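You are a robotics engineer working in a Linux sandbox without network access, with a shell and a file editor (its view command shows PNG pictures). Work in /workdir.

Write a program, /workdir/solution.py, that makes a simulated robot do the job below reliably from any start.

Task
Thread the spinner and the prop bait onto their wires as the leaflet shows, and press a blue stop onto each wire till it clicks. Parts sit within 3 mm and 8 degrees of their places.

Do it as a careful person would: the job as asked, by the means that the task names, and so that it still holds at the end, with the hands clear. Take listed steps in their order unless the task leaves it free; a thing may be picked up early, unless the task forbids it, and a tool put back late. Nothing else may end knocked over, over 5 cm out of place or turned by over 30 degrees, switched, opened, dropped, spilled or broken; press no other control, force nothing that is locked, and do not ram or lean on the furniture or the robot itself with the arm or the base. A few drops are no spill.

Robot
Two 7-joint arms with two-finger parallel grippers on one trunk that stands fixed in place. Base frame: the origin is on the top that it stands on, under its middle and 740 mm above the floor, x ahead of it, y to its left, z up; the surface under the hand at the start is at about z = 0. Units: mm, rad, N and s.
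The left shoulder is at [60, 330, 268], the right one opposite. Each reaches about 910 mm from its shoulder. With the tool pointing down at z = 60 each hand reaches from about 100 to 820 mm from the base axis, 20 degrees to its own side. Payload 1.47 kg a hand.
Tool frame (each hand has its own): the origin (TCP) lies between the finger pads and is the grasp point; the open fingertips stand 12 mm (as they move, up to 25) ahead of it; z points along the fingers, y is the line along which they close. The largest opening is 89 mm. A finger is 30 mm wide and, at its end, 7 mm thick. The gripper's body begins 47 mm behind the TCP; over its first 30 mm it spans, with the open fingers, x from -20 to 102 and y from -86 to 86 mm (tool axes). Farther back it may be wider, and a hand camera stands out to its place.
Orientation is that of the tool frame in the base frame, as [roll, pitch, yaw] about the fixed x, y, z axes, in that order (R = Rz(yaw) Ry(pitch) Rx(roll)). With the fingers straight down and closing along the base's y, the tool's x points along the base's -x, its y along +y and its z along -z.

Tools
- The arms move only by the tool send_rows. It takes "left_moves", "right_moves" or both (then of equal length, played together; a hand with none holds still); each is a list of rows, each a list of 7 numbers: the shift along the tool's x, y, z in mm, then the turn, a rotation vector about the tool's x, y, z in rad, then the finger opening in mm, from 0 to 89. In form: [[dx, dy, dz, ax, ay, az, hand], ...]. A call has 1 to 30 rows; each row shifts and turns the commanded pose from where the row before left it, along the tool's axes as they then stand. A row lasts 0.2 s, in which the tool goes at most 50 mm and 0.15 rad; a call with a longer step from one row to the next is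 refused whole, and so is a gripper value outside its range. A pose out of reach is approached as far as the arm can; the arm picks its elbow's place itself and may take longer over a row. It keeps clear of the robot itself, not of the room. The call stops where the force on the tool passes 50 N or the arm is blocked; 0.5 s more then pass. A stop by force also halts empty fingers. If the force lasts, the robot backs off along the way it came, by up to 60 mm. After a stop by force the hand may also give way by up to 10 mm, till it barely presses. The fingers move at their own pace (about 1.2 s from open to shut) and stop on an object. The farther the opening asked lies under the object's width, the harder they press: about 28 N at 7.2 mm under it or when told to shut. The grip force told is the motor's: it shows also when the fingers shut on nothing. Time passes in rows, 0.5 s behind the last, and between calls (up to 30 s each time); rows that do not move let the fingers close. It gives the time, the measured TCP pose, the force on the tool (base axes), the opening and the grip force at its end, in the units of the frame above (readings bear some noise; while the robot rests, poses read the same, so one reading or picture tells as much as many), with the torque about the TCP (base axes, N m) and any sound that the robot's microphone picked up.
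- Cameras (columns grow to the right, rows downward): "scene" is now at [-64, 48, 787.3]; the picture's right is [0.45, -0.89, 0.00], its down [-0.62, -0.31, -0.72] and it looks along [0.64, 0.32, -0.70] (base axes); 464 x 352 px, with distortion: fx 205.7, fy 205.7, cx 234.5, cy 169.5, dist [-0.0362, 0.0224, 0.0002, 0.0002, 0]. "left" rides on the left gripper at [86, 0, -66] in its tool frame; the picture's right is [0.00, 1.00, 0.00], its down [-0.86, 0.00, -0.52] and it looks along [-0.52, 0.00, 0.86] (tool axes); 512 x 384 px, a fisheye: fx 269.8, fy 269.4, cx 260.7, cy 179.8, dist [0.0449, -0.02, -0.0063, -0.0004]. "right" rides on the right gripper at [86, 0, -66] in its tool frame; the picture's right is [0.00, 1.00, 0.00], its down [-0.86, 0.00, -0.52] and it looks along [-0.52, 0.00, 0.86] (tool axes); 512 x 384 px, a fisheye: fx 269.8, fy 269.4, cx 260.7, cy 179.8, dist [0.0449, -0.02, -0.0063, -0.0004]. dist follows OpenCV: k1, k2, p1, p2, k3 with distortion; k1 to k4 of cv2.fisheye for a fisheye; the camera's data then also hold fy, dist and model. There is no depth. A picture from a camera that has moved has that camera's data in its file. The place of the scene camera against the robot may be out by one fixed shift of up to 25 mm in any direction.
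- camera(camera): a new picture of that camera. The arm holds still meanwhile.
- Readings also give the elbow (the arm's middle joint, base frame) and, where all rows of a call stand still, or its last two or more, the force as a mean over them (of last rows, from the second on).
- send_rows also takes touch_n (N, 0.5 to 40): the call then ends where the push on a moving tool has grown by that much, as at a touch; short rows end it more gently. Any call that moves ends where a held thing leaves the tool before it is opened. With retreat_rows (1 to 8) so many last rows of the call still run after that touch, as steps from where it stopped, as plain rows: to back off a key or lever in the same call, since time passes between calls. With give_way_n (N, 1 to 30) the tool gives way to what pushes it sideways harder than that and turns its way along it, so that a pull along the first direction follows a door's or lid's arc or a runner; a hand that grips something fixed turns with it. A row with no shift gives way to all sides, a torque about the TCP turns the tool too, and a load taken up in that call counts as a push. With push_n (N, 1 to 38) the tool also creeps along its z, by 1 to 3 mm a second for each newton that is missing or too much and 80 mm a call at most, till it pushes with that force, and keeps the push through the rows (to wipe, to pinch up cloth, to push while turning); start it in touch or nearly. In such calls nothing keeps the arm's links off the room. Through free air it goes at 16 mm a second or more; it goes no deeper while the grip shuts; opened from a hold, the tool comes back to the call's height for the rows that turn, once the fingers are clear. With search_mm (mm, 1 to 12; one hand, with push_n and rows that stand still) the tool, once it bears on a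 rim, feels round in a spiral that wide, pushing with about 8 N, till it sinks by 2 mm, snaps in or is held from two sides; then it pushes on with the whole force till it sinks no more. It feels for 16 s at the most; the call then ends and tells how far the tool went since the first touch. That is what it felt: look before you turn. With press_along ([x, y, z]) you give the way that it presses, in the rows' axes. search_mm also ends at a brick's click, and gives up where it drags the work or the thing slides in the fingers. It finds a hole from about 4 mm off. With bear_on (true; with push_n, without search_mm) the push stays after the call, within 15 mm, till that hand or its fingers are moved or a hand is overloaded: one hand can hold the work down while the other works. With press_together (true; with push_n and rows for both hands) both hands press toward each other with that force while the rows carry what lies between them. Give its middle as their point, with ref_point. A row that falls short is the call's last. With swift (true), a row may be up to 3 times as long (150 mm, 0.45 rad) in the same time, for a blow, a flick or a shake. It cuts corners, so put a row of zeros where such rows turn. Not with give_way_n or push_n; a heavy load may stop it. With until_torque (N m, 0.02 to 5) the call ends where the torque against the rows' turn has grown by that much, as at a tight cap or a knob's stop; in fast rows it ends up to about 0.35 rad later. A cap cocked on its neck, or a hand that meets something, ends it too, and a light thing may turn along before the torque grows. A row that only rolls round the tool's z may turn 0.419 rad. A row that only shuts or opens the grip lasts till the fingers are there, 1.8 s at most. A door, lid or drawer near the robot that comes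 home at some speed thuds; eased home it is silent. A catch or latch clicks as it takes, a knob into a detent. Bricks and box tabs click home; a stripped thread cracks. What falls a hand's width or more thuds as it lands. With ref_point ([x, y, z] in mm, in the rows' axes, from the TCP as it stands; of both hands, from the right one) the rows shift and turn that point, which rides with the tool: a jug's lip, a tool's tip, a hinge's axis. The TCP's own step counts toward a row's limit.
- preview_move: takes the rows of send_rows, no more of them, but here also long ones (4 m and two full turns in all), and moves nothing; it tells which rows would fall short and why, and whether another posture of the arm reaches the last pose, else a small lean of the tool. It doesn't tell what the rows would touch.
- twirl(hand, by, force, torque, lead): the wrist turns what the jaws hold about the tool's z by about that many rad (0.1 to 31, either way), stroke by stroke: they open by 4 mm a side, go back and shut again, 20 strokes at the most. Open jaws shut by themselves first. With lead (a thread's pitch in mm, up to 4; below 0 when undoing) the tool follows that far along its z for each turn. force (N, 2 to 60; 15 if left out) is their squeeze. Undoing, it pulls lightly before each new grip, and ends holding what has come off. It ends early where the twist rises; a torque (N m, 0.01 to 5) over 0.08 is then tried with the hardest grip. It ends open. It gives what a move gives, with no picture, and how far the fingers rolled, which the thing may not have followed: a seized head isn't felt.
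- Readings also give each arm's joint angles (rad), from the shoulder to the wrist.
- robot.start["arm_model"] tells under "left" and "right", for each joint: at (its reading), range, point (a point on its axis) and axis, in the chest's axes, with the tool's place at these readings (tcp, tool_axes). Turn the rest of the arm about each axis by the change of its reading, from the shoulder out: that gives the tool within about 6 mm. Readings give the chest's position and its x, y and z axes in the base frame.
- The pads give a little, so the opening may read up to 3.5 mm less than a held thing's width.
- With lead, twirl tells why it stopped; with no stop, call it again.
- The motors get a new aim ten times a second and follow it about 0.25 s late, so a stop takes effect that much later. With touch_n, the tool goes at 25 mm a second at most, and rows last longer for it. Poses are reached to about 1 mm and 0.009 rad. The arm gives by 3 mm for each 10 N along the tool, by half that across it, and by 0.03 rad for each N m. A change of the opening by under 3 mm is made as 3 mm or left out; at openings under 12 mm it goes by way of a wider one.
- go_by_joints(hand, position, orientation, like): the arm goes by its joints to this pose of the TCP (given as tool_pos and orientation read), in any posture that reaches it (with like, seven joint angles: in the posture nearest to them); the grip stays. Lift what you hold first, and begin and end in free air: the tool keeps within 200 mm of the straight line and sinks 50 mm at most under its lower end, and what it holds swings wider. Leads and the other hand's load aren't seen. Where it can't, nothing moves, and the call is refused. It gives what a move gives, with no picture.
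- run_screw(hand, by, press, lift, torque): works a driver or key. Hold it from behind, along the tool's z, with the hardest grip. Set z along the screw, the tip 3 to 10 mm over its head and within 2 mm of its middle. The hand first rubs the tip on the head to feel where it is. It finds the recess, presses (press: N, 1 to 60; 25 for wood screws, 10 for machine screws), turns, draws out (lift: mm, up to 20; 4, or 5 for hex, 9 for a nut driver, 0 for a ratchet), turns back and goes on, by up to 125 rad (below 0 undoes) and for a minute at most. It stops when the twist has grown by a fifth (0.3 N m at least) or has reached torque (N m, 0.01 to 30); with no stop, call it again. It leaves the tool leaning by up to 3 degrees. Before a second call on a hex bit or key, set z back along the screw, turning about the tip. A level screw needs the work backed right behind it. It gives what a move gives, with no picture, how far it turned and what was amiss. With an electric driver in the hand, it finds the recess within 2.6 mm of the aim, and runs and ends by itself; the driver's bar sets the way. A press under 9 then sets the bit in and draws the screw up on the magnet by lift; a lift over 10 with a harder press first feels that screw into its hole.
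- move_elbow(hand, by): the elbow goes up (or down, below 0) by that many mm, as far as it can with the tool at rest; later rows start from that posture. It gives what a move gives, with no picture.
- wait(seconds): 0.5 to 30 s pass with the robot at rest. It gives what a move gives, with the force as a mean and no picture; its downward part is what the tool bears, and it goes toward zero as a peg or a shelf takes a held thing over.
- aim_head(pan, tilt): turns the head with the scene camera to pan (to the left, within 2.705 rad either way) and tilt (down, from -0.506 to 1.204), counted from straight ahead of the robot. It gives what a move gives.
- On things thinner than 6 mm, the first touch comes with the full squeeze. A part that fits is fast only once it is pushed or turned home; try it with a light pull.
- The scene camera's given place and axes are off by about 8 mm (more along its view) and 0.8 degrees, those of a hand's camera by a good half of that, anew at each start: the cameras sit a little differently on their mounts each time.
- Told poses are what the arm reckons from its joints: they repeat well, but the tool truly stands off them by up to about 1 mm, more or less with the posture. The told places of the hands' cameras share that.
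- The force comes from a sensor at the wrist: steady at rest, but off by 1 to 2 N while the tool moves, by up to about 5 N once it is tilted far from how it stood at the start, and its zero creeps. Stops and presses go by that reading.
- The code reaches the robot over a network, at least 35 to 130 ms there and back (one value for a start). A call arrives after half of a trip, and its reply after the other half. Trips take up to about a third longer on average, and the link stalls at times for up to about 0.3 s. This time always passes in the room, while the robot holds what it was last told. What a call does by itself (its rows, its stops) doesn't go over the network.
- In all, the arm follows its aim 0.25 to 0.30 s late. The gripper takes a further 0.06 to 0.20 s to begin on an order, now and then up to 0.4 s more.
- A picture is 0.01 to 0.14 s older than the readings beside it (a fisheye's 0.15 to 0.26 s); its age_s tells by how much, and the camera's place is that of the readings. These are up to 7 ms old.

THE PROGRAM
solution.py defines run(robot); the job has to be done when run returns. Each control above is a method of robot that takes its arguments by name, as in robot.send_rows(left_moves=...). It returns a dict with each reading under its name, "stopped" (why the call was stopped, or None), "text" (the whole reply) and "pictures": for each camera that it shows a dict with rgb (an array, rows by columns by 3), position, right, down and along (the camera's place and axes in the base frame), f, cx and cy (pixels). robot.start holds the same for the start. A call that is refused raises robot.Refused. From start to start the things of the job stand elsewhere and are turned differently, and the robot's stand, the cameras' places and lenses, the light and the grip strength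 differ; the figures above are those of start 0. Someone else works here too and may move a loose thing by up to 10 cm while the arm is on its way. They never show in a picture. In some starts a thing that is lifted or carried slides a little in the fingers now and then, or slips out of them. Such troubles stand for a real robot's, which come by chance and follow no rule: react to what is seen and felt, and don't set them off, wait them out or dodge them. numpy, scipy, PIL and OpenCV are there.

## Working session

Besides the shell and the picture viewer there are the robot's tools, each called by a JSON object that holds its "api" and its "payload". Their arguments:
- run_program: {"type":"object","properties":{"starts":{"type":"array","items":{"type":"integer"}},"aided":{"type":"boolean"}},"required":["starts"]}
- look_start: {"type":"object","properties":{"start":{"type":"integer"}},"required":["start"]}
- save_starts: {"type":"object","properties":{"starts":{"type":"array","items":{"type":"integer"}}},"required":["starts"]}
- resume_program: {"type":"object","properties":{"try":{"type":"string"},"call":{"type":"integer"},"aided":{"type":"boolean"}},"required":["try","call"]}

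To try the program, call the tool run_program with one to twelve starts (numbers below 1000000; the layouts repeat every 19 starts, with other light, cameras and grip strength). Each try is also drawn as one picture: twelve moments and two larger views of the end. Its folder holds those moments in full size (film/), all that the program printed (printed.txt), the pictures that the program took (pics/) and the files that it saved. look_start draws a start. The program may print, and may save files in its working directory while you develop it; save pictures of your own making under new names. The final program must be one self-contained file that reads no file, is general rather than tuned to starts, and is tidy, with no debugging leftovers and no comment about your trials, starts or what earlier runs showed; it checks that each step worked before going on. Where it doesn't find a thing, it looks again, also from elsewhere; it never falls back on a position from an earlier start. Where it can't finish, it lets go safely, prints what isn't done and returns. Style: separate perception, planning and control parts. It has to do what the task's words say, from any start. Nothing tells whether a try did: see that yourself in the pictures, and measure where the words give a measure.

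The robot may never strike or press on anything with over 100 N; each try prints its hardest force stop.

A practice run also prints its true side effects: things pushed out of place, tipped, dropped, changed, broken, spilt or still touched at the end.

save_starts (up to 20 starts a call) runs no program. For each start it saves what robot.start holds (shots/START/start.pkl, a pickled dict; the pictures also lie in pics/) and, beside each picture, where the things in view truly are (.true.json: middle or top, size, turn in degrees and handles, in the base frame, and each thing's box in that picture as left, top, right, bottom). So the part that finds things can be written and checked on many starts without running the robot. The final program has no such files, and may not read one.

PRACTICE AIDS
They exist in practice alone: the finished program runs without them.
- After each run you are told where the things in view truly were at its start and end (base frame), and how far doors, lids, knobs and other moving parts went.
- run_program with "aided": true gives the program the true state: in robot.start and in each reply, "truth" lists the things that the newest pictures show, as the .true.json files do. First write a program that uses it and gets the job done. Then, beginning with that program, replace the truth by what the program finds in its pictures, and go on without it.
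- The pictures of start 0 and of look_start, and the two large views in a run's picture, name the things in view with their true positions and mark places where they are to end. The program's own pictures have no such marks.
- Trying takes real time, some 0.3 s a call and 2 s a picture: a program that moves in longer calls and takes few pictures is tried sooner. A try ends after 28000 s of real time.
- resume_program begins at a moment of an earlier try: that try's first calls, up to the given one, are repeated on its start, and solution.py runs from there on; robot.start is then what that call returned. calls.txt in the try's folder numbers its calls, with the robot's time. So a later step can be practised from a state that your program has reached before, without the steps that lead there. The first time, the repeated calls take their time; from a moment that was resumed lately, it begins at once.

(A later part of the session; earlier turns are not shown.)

```bash
cd /workdir && cat src/h_find.py
```

```text
LEAST_BELIEF = 0.68


def trace(image, view, points, directions, reach, ridge=False):
    """Looks across lines for a rising edge, or for a thin line. Gives the pixels found, the normals, the contrast."""
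    pixels = view.project(points)
    tangents = unit(view.project(points + 0.1 * directions) - pixels)
    normals = np.stack([-tangents[:, 1], tangents[:, 0]], 1)
    across = np.arange(-reach - 3.5, reach + 3.6, 0.25)
    lines = pixels[:, None] + across[:, None] * normals[:, None]
    profiles = np.mean([sample(image, lines + along * tangents[:, None]) for along in (-1, 0, 1)], 0)
    if ridge:
        left, middle, right = profiles[:, :-24], profiles[:, 12:-12], profiles[:, 24:]
        response = np.linalg.norm(middle - (left + right) / 2, axis=-1) - 0.5 * np.linalg.norm(left - right, axis=-1)
    else:
        response = 4 * ndimage.gaussian_filter1d(profiles, 2, axis=1, order=1)[:, 12:-12]
    rows, peak = np.arange(len(points)), response.argmax(1)
    inner = np.clip(peak, 1, response.shape[1] - 2)
    a, b, c = (response[rows, inner + k] for k in (-1, 0, 1))
    offset = across[12:-12][inner] + 0.25 * np.clip((a - c) / (2 * (a - 2 * b + c) - 1e-9), -1, 1)
    return pixels + normals * offset[:, None], normals, np.where(peak == inner, b, 0)


@dataclass
class Trace:
    """Model points, in the holder's frame or the tool's, with where one view shows their lines to be."""
    view: View
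    points: np.ndarray
    pixels: np.ndarray
    normals: np.ndarray
    doubt: float
    on_hand: bool = False

    def misfit(self, holder_pose, mount):
        seat = mount.inverse() if self.on_hand else (self.view.tool @ mount).inverse() @ holder_pose
        return ((self.view.lens.project(seat.apply(self.points)) - self.pixels) * self.normals).sum(1) / self.doubt


def trace_fingers(view, reach):
    points, directions = finger_outline(view.opening)
    pixels, normals, contrast = trace(view.grey, view, view.tool.apply(points), directions @ view.tool.R.T, reach)
    good = contrast > 6
    return Trace(view, points[good], pixels[good], normals[good], 0.35, on_hand=True)


def trace_plate(view, holder, reach):
    """The edges of the plate's top, where its grey gives way to the wood that its sides mirror."""
    points, directions = [], []
    for axis, side in itertools.product((0, 1), (1, -1)):
        out = np.eye(3)[axis] * side
        along = np.cross(UP, out)
        spread = np.arange(6 - holder.HALF[1 - axis], holder.HALF[1 - axis] - 5, 6.0)
        points.append(out * holder.HALF[axis] + holder.TOP * UP + np.outer(spread, along))
        directions.append(np.tile(along, (len(spread), 1)))
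    points, directions = np.vstack(points), np.vstack(directions)
    world = holder.pose.apply(points)
    pixels, normals, contrast = trace(view.warmth, view, world, directions @ holder.pose.R.T, reach)
    good = (contrast > 3) & (sample(view.clear, pixels + 4 * normals) * sample(view.clear, pixels - 4 * normals) > 0.9)
    good &= sample(view.member("plain"), pixels - 3 * normals) > 0.6
    return Trace(view, points[good], pixels[good], normals[good], 0.9)


def trace_wire(view, holder, wire, bare_from, reach):
    world = holder.on_wire(wire, np.arange(wire.tip - 2, bare_from + 6, -3.0))
    if len(world):
        steps = np.linalg.norm(view.project(world + UP) - view.project(world), axis=1)
        world = world[view.sees(world) & (steps > 0.22)]
    if not len(world):
        return Trace(view, np.zeros((0, 3)), np.zeros((0, 2)), np.zeros((0, 2)), 1.0)
    pixels, normals, contrast = trace(view.rgb, view, world, np.tile(UP, (len(world), 1)), reach, ridge=True)
    good = (contrast > 9) & (sample(view.clear, pixels + 4 * normals) * sample(view.clear, pixels - 4 * normals) > 0.9)
    return Trace(view, holder.pose.local(world[good]), pixels[good], normals[good], 0.45)


def adjust(traces, holder, mount, mount_doubt):
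    """Fits the holder's place, and the camera's seat within its doubt, to the traces."""
    def poses(x):
        return (holder.pose @ flat_pose(x[:2], x[2] / 100), mount @ Pose(x[3:6], turn(x[6:] / 1000)))

    def residuals(x):
        return np.concatenate([line.misfit(*poses(x)) for line in traces] + [x / np.append([9, 9, 9], mount_doubt)])

    fit = least_squares(residuals, np.zeros(9), loss="cauchy", f_scale=1.5, max_nfev=25)
    holder_pose, mount = poses(fit.x)
    return Holder(holder_pose), mount, int((np.abs(fit.fun[:-9]) < 1.5).sum())


def seat_camera(eye, finger_views):
    """Finds where the camera sits from the fingers that it sees."""
    nowhere = Holder(flat_pose((0, 0), 0))
    start = eye.mount

    def edginess(shift):
        eye.mount = start @ Pose(np.array(shift, float), np.eye(3))
        return sum(np.minimum(trace(view.grey, view, view.tool.apply(finger_outline(view.opening)[0]),
                                    finger_outline(view.opening)[1] @ view.tool.R.T, 2.5)[2], 15).sum()
                   for view in finger_views)

    shift = max(itertools.product(range(-10, 11, 2), range(-10, 11, 2), range(-18, 19, 6)), key=edginess)
    eye.mount = start @ Pose(np.array(shift, float), np.eye(3))
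    for reach in (5, 3, 2):
        _, eye.mount, _ = adjust([trace_fingers(view, reach) for view in finger_views], nowhere, eye.mount,
                                 [8, 8, 12, 9, 9, 9])


def measure_holder(scene, views, finger_views=()):
    """Fits the holder to its edges and wires, and with views of the fingers the camera's seat as well.

    Gives the holder and the number of points that bear it out."""
    holder, eye, support = scene.holder, views[0].eye, 0
    for reach in (6, 3, 2):
        traces = [trace_plate(view, holder, reach) for view in views]
        if reach < 6:
            traces += [trace_wire(view, holder, wire, scene.stack_top(wire), reach + 0.5)
                       for view in views for wire in WIRES]
        traces += [trace_fingers(view, 2) for view in finger_views]
        holder, mount, support = adjust(traces, holder, eye.mount, [6, 6, 6, 12, 12, 12] if finger_views else [1e-3] * 6)
        if finger_views:
            eye.mount = mount
    return holder, support


def find_holder(plan, yaws):
    """The plate is a grey oblong in the wood, with two dark clamps. Which end is which is left open."""
    plain = plan.layer(lambda view: view.member("plain"), Holder.TOP)
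    x, y = Holder.HALF
    terms = [(1.0, rim_boxes(x - 8, y - 8, 0, 8)), (0.5, [(-x, x, -y, y)]), (-1.0, rim_boxes(x, y, 2, 10))]
    score, pose = plan.placements([(plain, terms)], yaws)[0]
    return Holder(pose) if score > 0.95 else None


def orient_holder(holder, views):
    """Turns the holder so that the labels lie toward its -y, and the wire that stands higher toward its x."""
    def evidence(pose):
        labels = pose.apply(np.vstack([grid_points(np.arange(x - 20, x + 20), np.arange(-32, -25), [Holder.TOP])
                                       for x in (-50, 50)]))
        stub = Holder(pose).on_wire(PROP_BAIT, np.arange(SPINNER.tip + 3, PROP_BAIT.tip - 1, 2.0))
        ink = [sample(view.ink, view.project(labels)).mean() for view in views if view.sees(labels).mean() > 0.9]
        line = [np.minimum(trace(view.rgb, view, stub, np.tile(UP, (len(stub), 1)), 1.5, True)[2], 20).mean()
                for view in views if view.sees(stub).all()]
        return np.median(ink or [0]) / 0.3, np.median(line or [0]) / 40

    turned = holder.pose @ flat_pose((0, 0), math.pi)
    return Holder(max((holder.pose, turned), key=lambda pose: sum(evidence(pose))))


def find_boards(plan):
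    """Boards are lighter than the bench and cast a shadow on it. Gives the job's own, and another job's."""
    def relief(view):
        fine = np.clip(view.light - cv2.GaussianBlur(view.light, (0, 0), 6), -0.08, 0.08)
        return fine * (1 - cv2.dilate(view.member("plain"), disc(5)))

    def oblongs(half, count):
        terms = [(sign / 2, rim_boxes(*half, *band)[pair]) for sign, band in ((1, (-6, 0)), (-1, (0, 6)))
                 for pair in (slice(0, 2), slice(2, 4))]
        found = plan.placements([(layer, terms)], np.arange(0, math.pi, 0.025), count, (230, 115))
        return [pose for score, pose in found if score > 0.05]

    layer, boards = plan.layer(relief, Board.TOP), []
    for pose in oblongs(Board.HALF, 2):
        choices = [Board(pose @ flat_pose((0, 0), yaw), pins) for yaw in (0, math.pi) for pins in Board.PATTERNS]
        boards.append(max(choices, key=lambda board: pin_evidence(board, plan.views)))
        layer[boards[-1].covers(np.dstack([plan.places, layer]), 10)] = 0
    return boards, next((OtherBoard(pose) for pose in oblongs(OtherBoard.HALF, 1)), None)


def pin_evidence(board, views):
    total = 0.0
    for place in board.pin_places(Board.TOP + 4):
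        dots = [sample(cv2.dilate(view.ink, disc(7)), view.project(place)) for view in views if view.sees(place)]
        total += min(0.3, np.median(dots or [0.1])) - 0.1
    return total


def find_leaflet(plan):
    """The leaflet's front edge parts the wood from paper with print on it."""
    plain = plan.layer(lambda view: view.member("plain"), 0)
    wood = plan.layer(lambda view: ramp(np.linalg.norm(view.chroma - WOOD_CHROMA, axis=2), 0.07, 0.04), 0)
    ink = plan.layer(lambda view: view.ink * view.member("plain"), 0)
    w = Leaflet.HALF_WIDTH
    pattern = [(plain, [(1.0, [(-w, w, 0, 12)])]),
               (wood, [(1.0, [(-w, w, -12, 0)]), (0.3, [(-w - 20, -w, 0, 10), (w, w + 20, 0, 10)])]),
               (np.minimum(cv2.blur(ink, (15, 15)), 0.05), [(12.0, [(-w, w, 30, 110)])])]
    score, pose = plan.placements(pattern, np.arange(0, 2 * math.pi, 0.03))[0]
    return Leaflet(pose) if score > 2.15 else None


def find_cloth(plan):
    """Points over any broad heap of blue cloth."""
    heap = cv2.morphologyEx((plan.layer(lambda view: view.member("blue"), 40) > 0.35).astype(np.uint8),
                            cv2.MORPH_OPEN, disc(40 / plan.cell))
    places = plan.places[::2, ::2][heap[::2, ::2] > 0]
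    return np.vstack([np.column_stack([places, np.full(len(places), z)]) for z in (45, 90)])


def find_scene(views, finger_views):
    """All but the parts; None if the holder is not in the views. Also refines the camera's seat."""
    centre = np.mean([view.camera.p for view in views], 0) + [40, 0, 0]
    fine, coarse = Plan(views, centre, 440, 2.0), Plan(views, centre, 440, 3.0)
    holder = find_holder(fine, np.arange(0, math.pi, 0.04))
    if holder is None:
        return None
    scene = Scene(holder, [], None, find_leaflet(coarse), find_cloth(coarse))
    scene.holder = orient_holder(measure_holder(scene, views)[0], views)
    scene.holder = measure_holder(scene, views, finger_views)[0]
    scene.boards, scene.other_board = find_boards(fine)
    return scene


def find_holder_again(scene, views):
    """The holder where it was or, if it has been moved, near by; None if the views do not show it."""
    if not views:
        return None
    holder, support = measure_holder(scene, views)
    DBG('support', support)
    if support < 45:
        found = find_holder(Plan(views, scene.holder.pose.p, 220, 2.0), scene.holder.yaw + np.arange(-1.5, 1.5, 0.04))
        if found:
            holder, support = measure_holder(replace(scene, holder=found), views)
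    return holder if support >= 45 else None


def hidden_for(kind, view, scene):
    """Where a view shows threaded parts, or cannot tell this kind of part from what lies behind it."""
    mask = cv2.dilate(view.outline_mask([part.pose.apply(part.kind.outline) for part in scene.threaded()]), disc(5))
    if kind.colour == "plain":
        mask = np.maximum(mask, view.shadow(scene.holder.faces + (scene.leaflet.faces if scene.leaflet else [])))
    return mask


def spots_of(kind, views, scene):
    """Places where several views agree on a blob of the part's colour and size."""
    maps = [cv2.GaussianBlur(view.member(kind.colour), (0, 0), 1.5) for view in views]
    section = ConvexHull(kind.skin[:, :2]).volume
    spots = []
    for view in views:
        mask = view.member(kind.colour) * view.clear * (1 - hidden_for(kind, view, scene))
        if scene.leaflet:
            mask *= 1 - view.shadow(scene.leaflet.faces)
        mask = cv2.morphologyEx((mask > 0.5).astype(np.uint8), cv2.MORPH_OPEN, disc(3))
        _, _, stats, centres = cv2.connectedComponentsWithStats(cv2.morphologyEx(mask, cv2.MORPH_CLOSE, disc(3)))
        for area, pixel in zip(stats[1:, cv2.CC_STAT_AREA], centres[1:]):
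            foot = view.on_level(pixel, 0)
            heights = np.arange(3, 48, 2.0)
            places = np.array([view.on_level(pixel, z) for z in heights])
            size = area / view.scale(foot) ** 2
            if not 0.2 * section < size < 5 * section or unit(view.camera.p - foot)[2] < 0.5:
                continue
            seen = np.array([other.sees(places) for other in views])
            shares = np.array([sample(share, other.project(places)) for other, share in zip(views, maps)])
            support = (shares * seen).sum(0) / (seen.sum(0) + 0.3)
            best = np.argmax(support - 0.002 * np.abs(heights - scene.ground(foot) - kind.colour_centre[2]))
            if support[best] > 0.3:
                spots.append((support[best] * min(3, seen[:, best].sum()), places[best]))
    kept = []
    for _, place in sorted(spots, key=lambda spot: -spot[0]):
        foreign = scene.other_board is not None and scene.other_board.covers(place)
        if not foreign and all(norm((place - other)[:2]) > 0.5 * kind.radius + 6 for other in kept):
            kept.append(place)
    return kept


def patches_of(kind, views, middle, scene, most=4):
    """Patches from the views that show this place best."""
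    ring = middle + kind.radius * 0.7 * np.array([heading(a) for a in np.arange(0, 6, 0.8)] + [UP * 0])
    shown = [(view.sees(ring).mean(), view) for view in views]
    shown = sorted((pair for pair in shown if pair[0] > 0.5), key=lambda pair: -pair[0] * pair[1].scale(middle))
    patches = [Patch(view, kind, middle, hidden_for(kind, view, scene)) for _, view in shown[:most]]
    return [patch for patch in patches if len(patch.pixels) > 20]


def belief(part, scene):
    """How well a fit bears out that this is the part, and that it rests on the bench or on what the job uses."""
    above = np.percentile(part.skin[:, 2] - scene.ground(part.skin), 1)
    leeway = 12.0 if part.kind is PROPELLER else 4.0
    return float(part.match / part.kind.usual_match - 0.04 * max(0.0, above - leeway, -above - 8))


def find_parts(kinds, views, scene, known=()):
    """The likeliest parts of these kinds, as many of each as it is listed, apart from those already known."""
    def taken(place, parts):
        return any(cKDTree(part.skin).query(place)[0] < 5 or norm(part.middle - place) < 11 for part in parts)

    fits = []
    for kind in dict.fromkeys(kinds):
        for place in spots_of(kind, views, scene):
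            patches = [] if taken(place, known) else patches_of(kind, views, place, scene)
            if patches:
                fits.append(fit_resting(kind, patches, place, rounds=3))
    wanted, parts = list(kinds), []
    for fit in sorted(fits, key=lambda fit: -belief(fit, scene)):
        if fit.kind in wanted and belief(fit, scene) > LEAST_BELIEF and not taken(fit.middle, parts + list(known)):
            wanted.remove(fit.kind)
            parts.append(settled(fit, scene))
    return parts


def settled(part, scene):
    """A part that stands nearly straight is set straight, and one that is nearly on a top is set on it."""
    R, sign = part.pose.R, np.sign(part.axis[2])
    if not part.kind.rest_tilt and angle_between(part.axis, sign * UP) < (0.14 if part.kind.winged else 0.09):
        R = turn_onto(part.axis, sign * UP) @ R
    part = replace(part, pose=Pose(part.middle - R @ part.kind.middle, R))
    above = part.skin[:, 2].min() - scene.ground(part.middle)
    seats = [boss for board in scene.boards for boss in board.bosses_under(part.middle)]
    if not seats or part.kind is not PROPELLER:
        seats.append(0.0)
    above -= min(seats, key=lambda seat: abs(above - seat))
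    DBG('settled', part.kind.name, 'above', round(float(above), 1))
    return replace(part, pose=part.pose.shifted(-above * UP)) if -7 < above < (6.5 if part.kind is SKIRT else 4.5) else part


def find_again(part, views, scene):
    """The part from close by, if the newest view still shows it where it was."""
    centre = part.pose.apply(part.kind.colour_centre)
    places = [place for place in spots_of(part.kind, views, scene) if norm((place - centre)[:2]) < 9]
    for place in places + [centre]:
        patches = patches_of(part.kind, views, place, scene, most=len(views))
        if patches:
            fit = fit_resting(part.kind, patches, place)
            newest = [patch.agreement(fit.pose) for patch in patches if patch.view is views[-1]]
            DBG('again', fit.kind.name, fit.middle, fit.axis, round(belief(fit, scene), 2), [round(float(b / e), 2) for b, e in newest], len(patches))
            if belief(fit, scene) > LEAST_BELIEF and all(both > 0.6 * fit.kind.usual_match * either for both, either in newest):
                backward = fit.kind is STOP and bore_evidence(fit, views) < 0
                DBG('bore', round(bore_evidence(fit, views), 2)) if fit.kind is STOP else 0
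                return settled(replace(fit, pose=fit.flipped) if backward else fit, scene)
    return None


def bore_evidence(stop, views):
    """Above nil where close views show a stop's bore at its foot and none at its top; below nil if the other way."""
    total, offsets = 0.0, grid_points((-0.8, 0, 0.8), (-0.8, 0, 0.8), [0])[:, None]
    for view, (z, end) in itertools.product(views, ((0, -1), (STOP.height, 1))):
        centre = stop.pose.apply(z * UP)
        facing = end * stop.axis @ unit(view.camera.p - centre)
        if facing > 0.45 and view.scale(centre) > 0.95 and view.sees(centre):
            ring, hole = (np.log(sample(view.rgb[..., 2], view.project(stop.pose.apply(offsets + circle))) + 4)
                          for circle in (lathe((z, 3.3)), lathe((z, 0.9))))
            total -= end * facing * ((np.percentile(ring, 30, axis=1) - hole.mean(1)).max() - 0.13)
    return total


def outlines_of(shapes, pose, view):
    """Pixels along the outlines of these convex pieces, and the normals there."""
    pixels, normals = [], []
    for shape in shapes:
        hull = cv2.convexHull(view.project(pose.apply(shape)).astype(np.float32))[:, 0]
        for a, b in zip(hull, np.roll(hull, -1, 0)):
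            count = max(1, round(norm(b - a)))
            pixels.append(a + np.outer(np.arange(count) + 0.5, b - a) / count)
            normals.append(np.tile(unit(b - a)[::-1] * [1, -1], (count, 1)))
    return np.vstack(pixels), np.vstack(normals)


def contours_of(kind, pose, view):
    """The outlines of a part's pieces, and of the end that faces the camera with its bore."""
    end = 1 if pose.R[:, 2] @ (view.camera.p - pose.apply(kind.middle)) > 0 else -1
    z = kind.height * (end + 1) / 2
    rim = kind.outline[np.abs(kind.outline[:, 2] - z) < 1e-6]
    shapes = list(kind.pieces) + [mark for mark in kind.marks if kind is SKIRT] + [rim]
    if end in kind.mouths or kind is SKIRT:
        shapes += [lathe((z, MOUTH_RADIUS))] * 2
    return outlines_of(shapes, pose, view)


def edge_strength(view, pixels, normals):
    """How sharply the picture changes across these pixels; zero where the hand hides them."""
    inner, outer = pixels - 1.2 * normals, pixels + 1.2 * normals
    step = np.linalg.norm(sample(view.root_rgb, outer) - sample(view.root_rgb, inner), axis=-1)
    return (np.sqrt(np.minimum(step, 5.0)) - 0.55) * (sample(view.clear, inner) * sample(view.clear, outer) > 0.8)


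def find_slide(kind, held, pad, views):
    """How far a held part has slid across the line of sight, in the tool frame."""
    across = frame_along(pad - views[0].eye.mount.p)[:, 0]
    slides = np.arange(-11, 11.1, 0.2)
    score = -0.15 * np.abs(slides) * len(views)
    for view in views:
        pixels, normals = contours_of(kind, view.tool @ held, view)
        shifts = view.project(view.tool.apply(pad + np.outer(slides, across))) - view.project(view.tool.apply(pad))
        score += (edge_strength(view, pixels + shifts[:, None], normals) * np.abs(normals[:, 1])).sum(1)
    score = ndimage.gaussian_filter1d(score, 2.5)
    DBG_SLIDE(kind, slides, score)
    return across * slides[score.argmax()]


def find_yaw(part, views):
    """The turn of a threaded part about its wire, from the edges along its wings or round its eyes."""
    kind = part.kind
    rims = [wing[:24] for wing in kind.pieces[1:]] + [eye[10:] for eye in kind.marks]

    def edginess(yaw):
        pose, total = Pose(part.pose.p, turn(UP * yaw)), 0.0
        for view, rim in itertools.product(views, rims):
            points = pose.apply(rim)
            along = unit(view.project(np.roll(points, -1, 0)) - view.project(np.roll(points, 1, 0)))
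            strength = edge_strength(view, view.project(points), along[:, ::-1] * [1, -1])
            total += strength[np.hypot(rim[:, 0], rim[:, 1]) > 10].sum()
        return total

    if kind.winged:
        return max(np.arange(0, kind.yaw_period, 0.02), key=edginess)
    patches = [Patch(view, kind, part.middle) for view in views]
    return min(np.arange(0, kind.yaw_period, 0.04), key=lambda yaw: sum(
        np.square(patch.misfit(Pose(part.pose.p, turn(UP * yaw)))).sum() for patch in patches))


def shows(part, views):
    """Whether the part's colour fills its outline and, as grey things may lie behind a grey part, edges run along it."""
    kind, filling, edges = part.kind, [], []
    for view in views:
        patch = Patch(view, kind, part.middle)
        filling.extend(patch.colour[patch.render(part.pose, patch.blur)[0] > 0.9])
        strength = edge_strength(view, *outlines_of(kind.pieces[1:] or kind.pieces, part.pose, view))
        edges.extend(strength[strength != 0])
    DBG('shows', len(edges), len(filling) and round(float(np.mean(filling)), 2), len(edges) and round(float(np.percentile(edges, 30)), 2))
    return (len(filling) > 30 and len(edges) > 25 and np.mean(filling) > 0.5
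            and (kind.colour != "plain" or np.percentile(edges, 30) > 0.25))


def find_on_wire(kind, wire, scene, views):
    """The wire's next part, if the views show it on its seat."""
    part = Part(kind, Pose(scene.holder.on_wire(wire, scene.seat(kind, wire)), scene.holder.pose.R))
    views = [view for view in views if view.sees(part.middle)]
    if views and kind.yaw_period:
        part = Part(kind, Pose(part.pose.p, turn(UP * find_yaw(part, views))))
    DBG('on wire', kind.name, round(math.degrees(part.yaw)))
    return part if shows(part, views) else None
```

```bash
cd /workdir && cat src/e_view.py src/f_fit.py
```

```text
# ======================================================================================
# Perception
# ======================================================================================

WOOD = np.array([1.24, 1.0, 0.73])
WOOD_CHROMA = np.array([0.075, 0.082])
# For each colour: its hue about the wood's chroma, the hue's tolerance, and how far from the wood it lies.
COLOURS = {"red": (-0.27, 0.28, 0.24), "orange": (0.27, 0.28, 0.17), "brass": (1.40, 0.95, 0.085),
           "yellow": (1.62, 0.40, 0.14), "green": (2.50, 0.45, 0.16), "blue": (-2.05, 0.45, 0.26),
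           "plain": (-2.32, 0.60, 0.075)}


def ramp(x, zero, one):
    return np.clip((x - zero) / (one - zero), 0, 1)


def sample(image, pixels):
    """Bilinear samples at (..., 2) pixels; zero outside the picture."""
    flat = np.asarray(pixels, np.float32).reshape(-1, 2)
    grid = np.resize(flat, (len(flat) // 512 + 1, 512, 2))
    values = cv2.remap(image, grid, None, cv2.INTER_LINEAR)
    return values.reshape((-1,) + image.shape[2:])[:len(flat)].reshape(np.shape(pixels)[:-1] + image.shape[2:])


def disc(diameter):
    size = int(diameter) // 2 * 2 + 1
    return cv2.getStructuringElement(cv2.MORPH_ELLIPSE, (size, size))


@dataclass
class Eye:
    """The hand's camera: its seat in the tool frame, and the gains that undo its colour cast."""
    mount: Pose = CAMERA_MOUNT
    gains: np.ndarray = field(default_factory=lambda: np.ones(3))

    def balance(self, views):
        """Sets the gains so that the bench, which fills the warmer half of the pictures, takes the colour WOOD."""
        pixels = np.vstack([view.raw[20:200:4, 60:-60:4].reshape(-1, 3) for view in views]).astype(float)
        pixels = pixels[pixels[:, 1] > 30]
        cast = np.log(pixels[:, [0, 2]].clip(1) / pixels[:, 1:2])
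        warmth = cast[:, 0] - cast[:, 1]
        mode = np.median(cast[warmth > np.median(warmth)], 0)
        for _ in range(4):
            mode = np.median(cast[np.linalg.norm(cast - mode, axis=1) < 0.12], 0)
        self.gains = WOOD / np.exp([mode[0], 0, mode[1]])


class View:
    """One picture of the hand's camera, with the maps that are worked out from it."""

    def __init__(self, picture, tool, opening, eye):
        self.picture = picture
        self.raw = np.asarray(picture["rgb"])
        self.lens = Lens(np.array([picture["f"], picture["fy"]]), np.array([picture["cx"], picture["cy"]]),
                         np.array(picture["dist"]))
        self.tool = tool
        self.opening = opening
        self.eye = eye
        self._members = {}

    def afresh(self):
        """The same view without the maps that were worked out before the camera was known."""
        return View(self.picture, self.tool, self.opening, self.eye)

    @property
    def camera(self):
        return self.tool @ self.eye.mount

    def project(self, points):
        return self.lens.project(self.camera.local(points))

    def rays(self, pixels):
        return self.lens.rays(pixels) @ self.camera.R.T

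    def on_level(self, pixels, z):
        """Where the rays of these pixels meet the level z."""
        rays, origin = self.rays(pixels), self.camera.p
        return origin + rays * ((z - origin[2]) / np.minimum(rays[..., 2], -0.05))[..., None]

    def scale(self, point):
        """Pixels to a mm at this point."""
        return float(self.lens.focal[0] / norm(point - self.camera.p))

    def sees(self, points):
        return sample(self.clear, self.project(points)) > 0.9

    def shadow(self, faces):
        """1 on the pixels that show any of these flat faces, each given by its corners."""
        mask = np.zeros(self.raw.shape[:2], np.float32)
        for corners in faces:
            rim = np.vstack([np.linspace(a, b, 24) for a, b in zip(corners, np.roll(corners, -1, 0))])
            cv2.fillPoly(mask, [np.round(self.project(rim) * 8).astype(np.int32)], 1, shift=3)
        return mask

    def outline_mask(self, shapes):
        """1 on the pixels within the convex outline of any of these sets of points."""
        mask = np.zeros(self.raw.shape[:2], np.float32)
        for points in shapes:
            cv2.fillConvexPoly(mask, cv2.convexHull(np.round(self.project(points) * 8).astype(np.int32)), 1, shift=3)
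        return mask

    @cached_property
    def clear(self):
        """1 where the picture shows the room, 0 on the hand and in the lens's dark corners."""
        boxes = np.concatenate([finger_boxes(self.opening), PALM_BOXES[:1]])
        mask = 1 - self.outline_mask(self.tool.apply(box_corners(boxes)))
        rows, columns = np.indices(mask.shape)
        mask[np.hypot(columns - self.lens.centre[0], rows - self.lens.centre[1]) > 1.04 * self.lens.focal[0]] = 0
        return cv2.erode(mask, disc(3), borderValue=0)

    @cached_property
    def rgb(self):
        return cv2.GaussianBlur(self.raw.astype(np.float32), (0, 0), 0.6) * self.eye.gains.astype(np.float32)

    @cached_property
    def root_rgb(self):
        """In this, an edge in the shade counts about as much as one in the light."""
        return np.sqrt(self.rgb)

    @cached_property
    def grey(self):
        return self.rgb.mean(2)

    @cached_property
    def light(self):
        return np.log(self.grey + 8)

    @cached_property
    def ink(self):
        """Thin dark marks."""
        return ramp(cv2.morphologyEx(self.light, cv2.MORPH_BLACKHAT, disc(7)), 0.08, 0.4)

    @cached_property
    def warmth(self):
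        """Red less blue: high on wood, nil on grey things however bright."""
        return self.rgb[..., 0] - self.rgb[..., 2]

    @cached_property
    def chroma(self):
        return -np.diff(self.rgb, axis=2) / (self.rgb.sum(2, keepdims=True) + 12)

    @cached_property
    def glints(self):
        """The patches that outshine their surroundings, numbered."""
        around = cv2.medianBlur(self.grey.clip(0, 255).astype(np.uint8), 61) + 8.0
        bright = (self.grey > 1.35 * around) | (self.raw[..., 1] > 225)
        return cv2.connectedComponents(bright.astype(np.uint8))[1].astype(np.float32)

    def _with_glints(self, share):
        """Adds the glints that the colour runs round."""
        rims = cv2.dilate(self.glints, disc(7)).astype(int) * (self.glints == 0)
        ringed = np.bincount(rims.ravel(), share.ravel(), int(self.glints.max()) + 1) > 0.3 * np.bincount(
            rims.ravel(), None, int(self.glints.max()) + 1)
        ringed[0] = False
        return cv2.morphologyEx(np.maximum(share, ringed[self.glints.astype(int)]), cv2.MORPH_CLOSE, disc(5))

    def member(self, colour):
        """For each pixel, the share that has this colour."""
        if colour not in self._members:
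            hue, tolerance, full = COLOURS[colour]
            offset = self.chroma - WOOD_CHROMA
            size = np.linalg.norm(offset, axis=2)
            off_hue = np.abs(wrap(np.arctan2(offset[..., 1], offset[..., 0]) - hue))
            share = ramp(size, 0.25 * full, full) * ramp(off_hue, 1.25 * tolerance, 0.75 * tolerance)
            if colour == "plain":
                share *= ramp(size, 0.2, 0.15)
            if colour == "blue":
                share *= ramp(size, 0.12, 0.16)
            share = share.astype(np.float32)
            if colour in ("brass", "yellow", "green"):
                share = cv2.morphologyEx(self._with_glints(share), cv2.MORPH_OPEN, disc(5))
            self._members[colour] = share.astype(np.float32)
        return self._members[colour]


SWELL_DOUBT = 0.8      # pixels by which blur and light may swell or shrink an outline


def coverage(outline, pixels, blur, swell=0.0):
    """For each pixel, the share that the convex hull of the outline's points covers, swollen by so many pixels."""
    hull = cv2.convexHull(outline.astype(np.float32))[:, 0]
    if len(hull) < 3:
        return np.zeros(len(pixels), np.float32)
    sides = np.roll(hull, -1, 0) - hull
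    normals = (sides[:, ::-1] * [1, -1] / np.maximum(np.hypot(*sides.T), 1e-6)[:, None]).astype(np.float32)
    outside = (normals @ pixels.T - (normals * hull).sum(1)[:, None]).max(0)
    return 0.5 - 0.5 * np.tanh((outside - float(swell)) / blur)


class Patch:
    """The piece of a view round one part, to be compared with the part's outline in some pose."""

    MOUTH = lathe((0, 2.1), around=8)

    def __init__(self, view, kind, middle, hidden=None, margin=4.0):
        self.view, self.kind, self.camera = view, kind, view.camera
        self.scale = view.scale(middle)
        radius = (kind.radius + margin) * self.scale + 3
        step = 1 if radius < 36 else 2
        offsets = np.arange(-int(radius), int(radius) + 1, step)
        grid = np.stack(np.meshgrid(offsets, offsets), -1).reshape(-1, 2)
        grid = (grid[np.hypot(*grid.T) < radius] + np.round(view.project(middle))).astype(np.float32)
        shown = sample(view.clear if hidden is None else view.clear * (1 - hidden), grid) > 0.9
        self.pixels = grid[shown]
        self.colour = sample(view.member(kind.colour), self.pixels)
        self.plain = sample(view.member("plain"), self.pixels)
        self.weight = step / math.sqrt(0.09 * kind.radius * self.scale)
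        self.blur = 0.6 + 0.3 * step

    @cached_property
    def spots(self):
        """Dark spots of a bore's size well inside the part's colour."""
        light = np.log(self.view.rgb.max(2) + 8)
        darkness = cv2.morphologyEx(light, cv2.MORPH_BLACKHAT, disc(max(5, 6 * self.scale)))
        solid = cv2.morphologyEx(self.view.member(self.kind.colour), cv2.MORPH_CLOSE, disc(5 * self.scale))
        inner = cv2.erode(solid, disc(max(3, 3.5 * self.scale)))
        return sample(ramp(darkness, 0.06, 0.25) * inner, self.pixels)

    def _cover(self, seat, points, blur, swell=0.0):
        return coverage(self.view.lens.project(seat.apply(points)), self.pixels, blur, swell)

    def render(self, pose, blur, swell=0.0):
        """What the part covers in its own colour, and what its marks cover."""
        seat = self.camera.inverse() @ pose
        body = np.max([self._cover(seat, piece, blur, swell) for piece in self.kind.pieces], 0)
        marks = np.zeros_like(body)
        for mark in self.kind.marks:
            cover = self._cover(seat, mark, blur)
            facing = unit(seat.R @ (mark.mean(0) - self.kind.colour_centre)) @ -unit(seat.apply(mark.mean(0)))
            marks = np.maximum(marks, cover * (1 - body * ramp(facing, 0.1, -0.3)))
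        return body * (1 - marks), marks

    def mouths(self, pose):
        seat = self.camera.inverse() @ pose
        shown = np.zeros(len(self.pixels), np.float32)
        for end in self.kind.mouths:
            facing = ramp(-end * seat.R[:, 2] @ unit(seat.p), 0.3, 0.6)
            if facing > 0:
                shown += facing * self._cover(seat, self.MOUTH + UP * (self.kind.height / 2 + end * (
                    self.kind.height / 2 - 0.5)), 1.0)
        return shown

    def misfit(self, pose, blur=1.0, swell=0.0):
        body, marks = self.render(pose, self.blur * blur, swell)
        rows = [body - self.colour]
        if self.kind.marks:
            rows.append(0.7 * (marks - self.plain))
        if self.kind.mouths and self.scale > 0.95:
            rows.append(1.5 * (self.mouths(pose) - self.spots))
        return np.concatenate(rows) * self.weight

    def agreement(self, pose):
        """Pixels that both outline and picture give to the part, and pixels that either does."""
        body, marks = self.render(pose, self.blur)
        near = self.render(pose, 4.0)[0] > 0.12
        seen = np.minimum(self.colour * near, 1 - marks)
        return np.array([np.minimum(body, seen).sum(), np.maximum(body, seen).sum()]) * self.weight ** 2


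def descend(residuals, size, steps, rounds):
    """Damped Gauss-Newton from zero; gives the parameters and the sum of squares."""
    x = np.zeros(size)
    r = residuals(x)
    for _ in range(rounds):
        J = np.column_stack([(residuals(x + d) - r) / h for d, h in zip(np.diag(steps), steps)])
        step = -np.linalg.solve(J.T @ J + np.diag(1e-3 / steps ** 2), J.T @ r)
        for share in (1.6, 0.8, 0.25):
            trial = residuals(x + share * step)
            if trial @ trial < r @ r:
                break
        else:
            break
        x, r = x + share * step, trial
        if (np.abs(share * step) < 0.3 * steps).all():
            break
    return x, float(r @ r)


def refine(kind, patches, guess, shift_doubt, turn_doubt, axes=np.eye(3), rounds=6):
    """Fits a part's pose to the patches. The doubts say how far it may leave the guess along and about the axes."""
    middle = guess.apply(kind.middle)
    doubt = np.concatenate([shift_doubt, turn_doubt, [SWELL_DOUBT]])
    free = np.flatnonzero(doubt > 0)
    steps = np.repeat([0.15, 0.015, 0.15], [3, 3, 1])[free]

    def pose_of(x):
        change = np.zeros(7)
        change[free] = x
        R = turn(axes @ change[3:6]) @ guess.R
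        return Pose(middle + axes @ change[:3] - R @ kind.middle, R)

    x = np.zeros(len(free))
    for blur, count in ((2.0, 2), (1.0, rounds)):
        def residuals(dx):
            pose = pose_of(x + dx)
            misfits = [patch.misfit(pose, blur, (x + dx)[-1]) for patch in patches]
            return np.concatenate(misfits + [(x + dx) / doubt[free]])
        dx, cost = descend(residuals, len(free), steps, count)
        x = x + dx
    pose = pose_of(x)
    both, either = np.sum([patch.agreement(pose) for patch in patches], 0)
    return Part(kind, pose, float(both / max(either, 1e-6)), cost)


def resting_axes(kind):
    """The ways in which a part may rest on a level top, each as a list of axes at different turns."""
    def turns(R, period):
        yaws = np.arange(0, period - 0.01, math.pi / 8) if period else [0.0]
        return [turn(UP * yaw) @ R for yaw in yaws]

    ways = {"standing": turns(turn([0, kind.rest_tilt, 0]), kind.yaw_period),
            "lying": turns(turn([math.pi / 2, 0, 0]), math.pi if kind.either_way_up else 2 * math.pi)}
    if not kind.either_way_up:
        ways["inverted"] = turns(turn([math.pi, 0, 0]) @ turn([0, -kind.rest_tilt, 0]), kind.yaw_period)
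    return ways


def fit_resting(kind, patches, centre, rounds=6):
    """The best of a part's resting poses, with the middle of its colour near the centre."""
    fits = []
    for way, choices in resting_axes(kind).items():
        guesses = [Pose(centre - R @ kind.colour_centre, R) for R in choices]
        guesses.sort(key=lambda pose: sum(np.square(patch.misfit(pose, 1.5)).sum() for patch in patches))
        lying = way == "lying"
        lean = 0.2 if kind.winged else 0.03
        for guess in guesses[:2 if lying or kind.winged else 1]:
            doubt = (0.06, 0, 1.0) if lying and not kind.winged else (lean, lean, 1.0 if kind.yaw_period else 0)
            fit = refine(kind, patches, guess, (20, 20, 8), doubt, frame_along(UP, guess.R[:, 0]), rounds)
            fits.append(replace(fit, cost=fit.cost if way == "standing" else 1.15 * fit.cost + 3))
    return min(fits, key=lambda fit: fit.cost)
```

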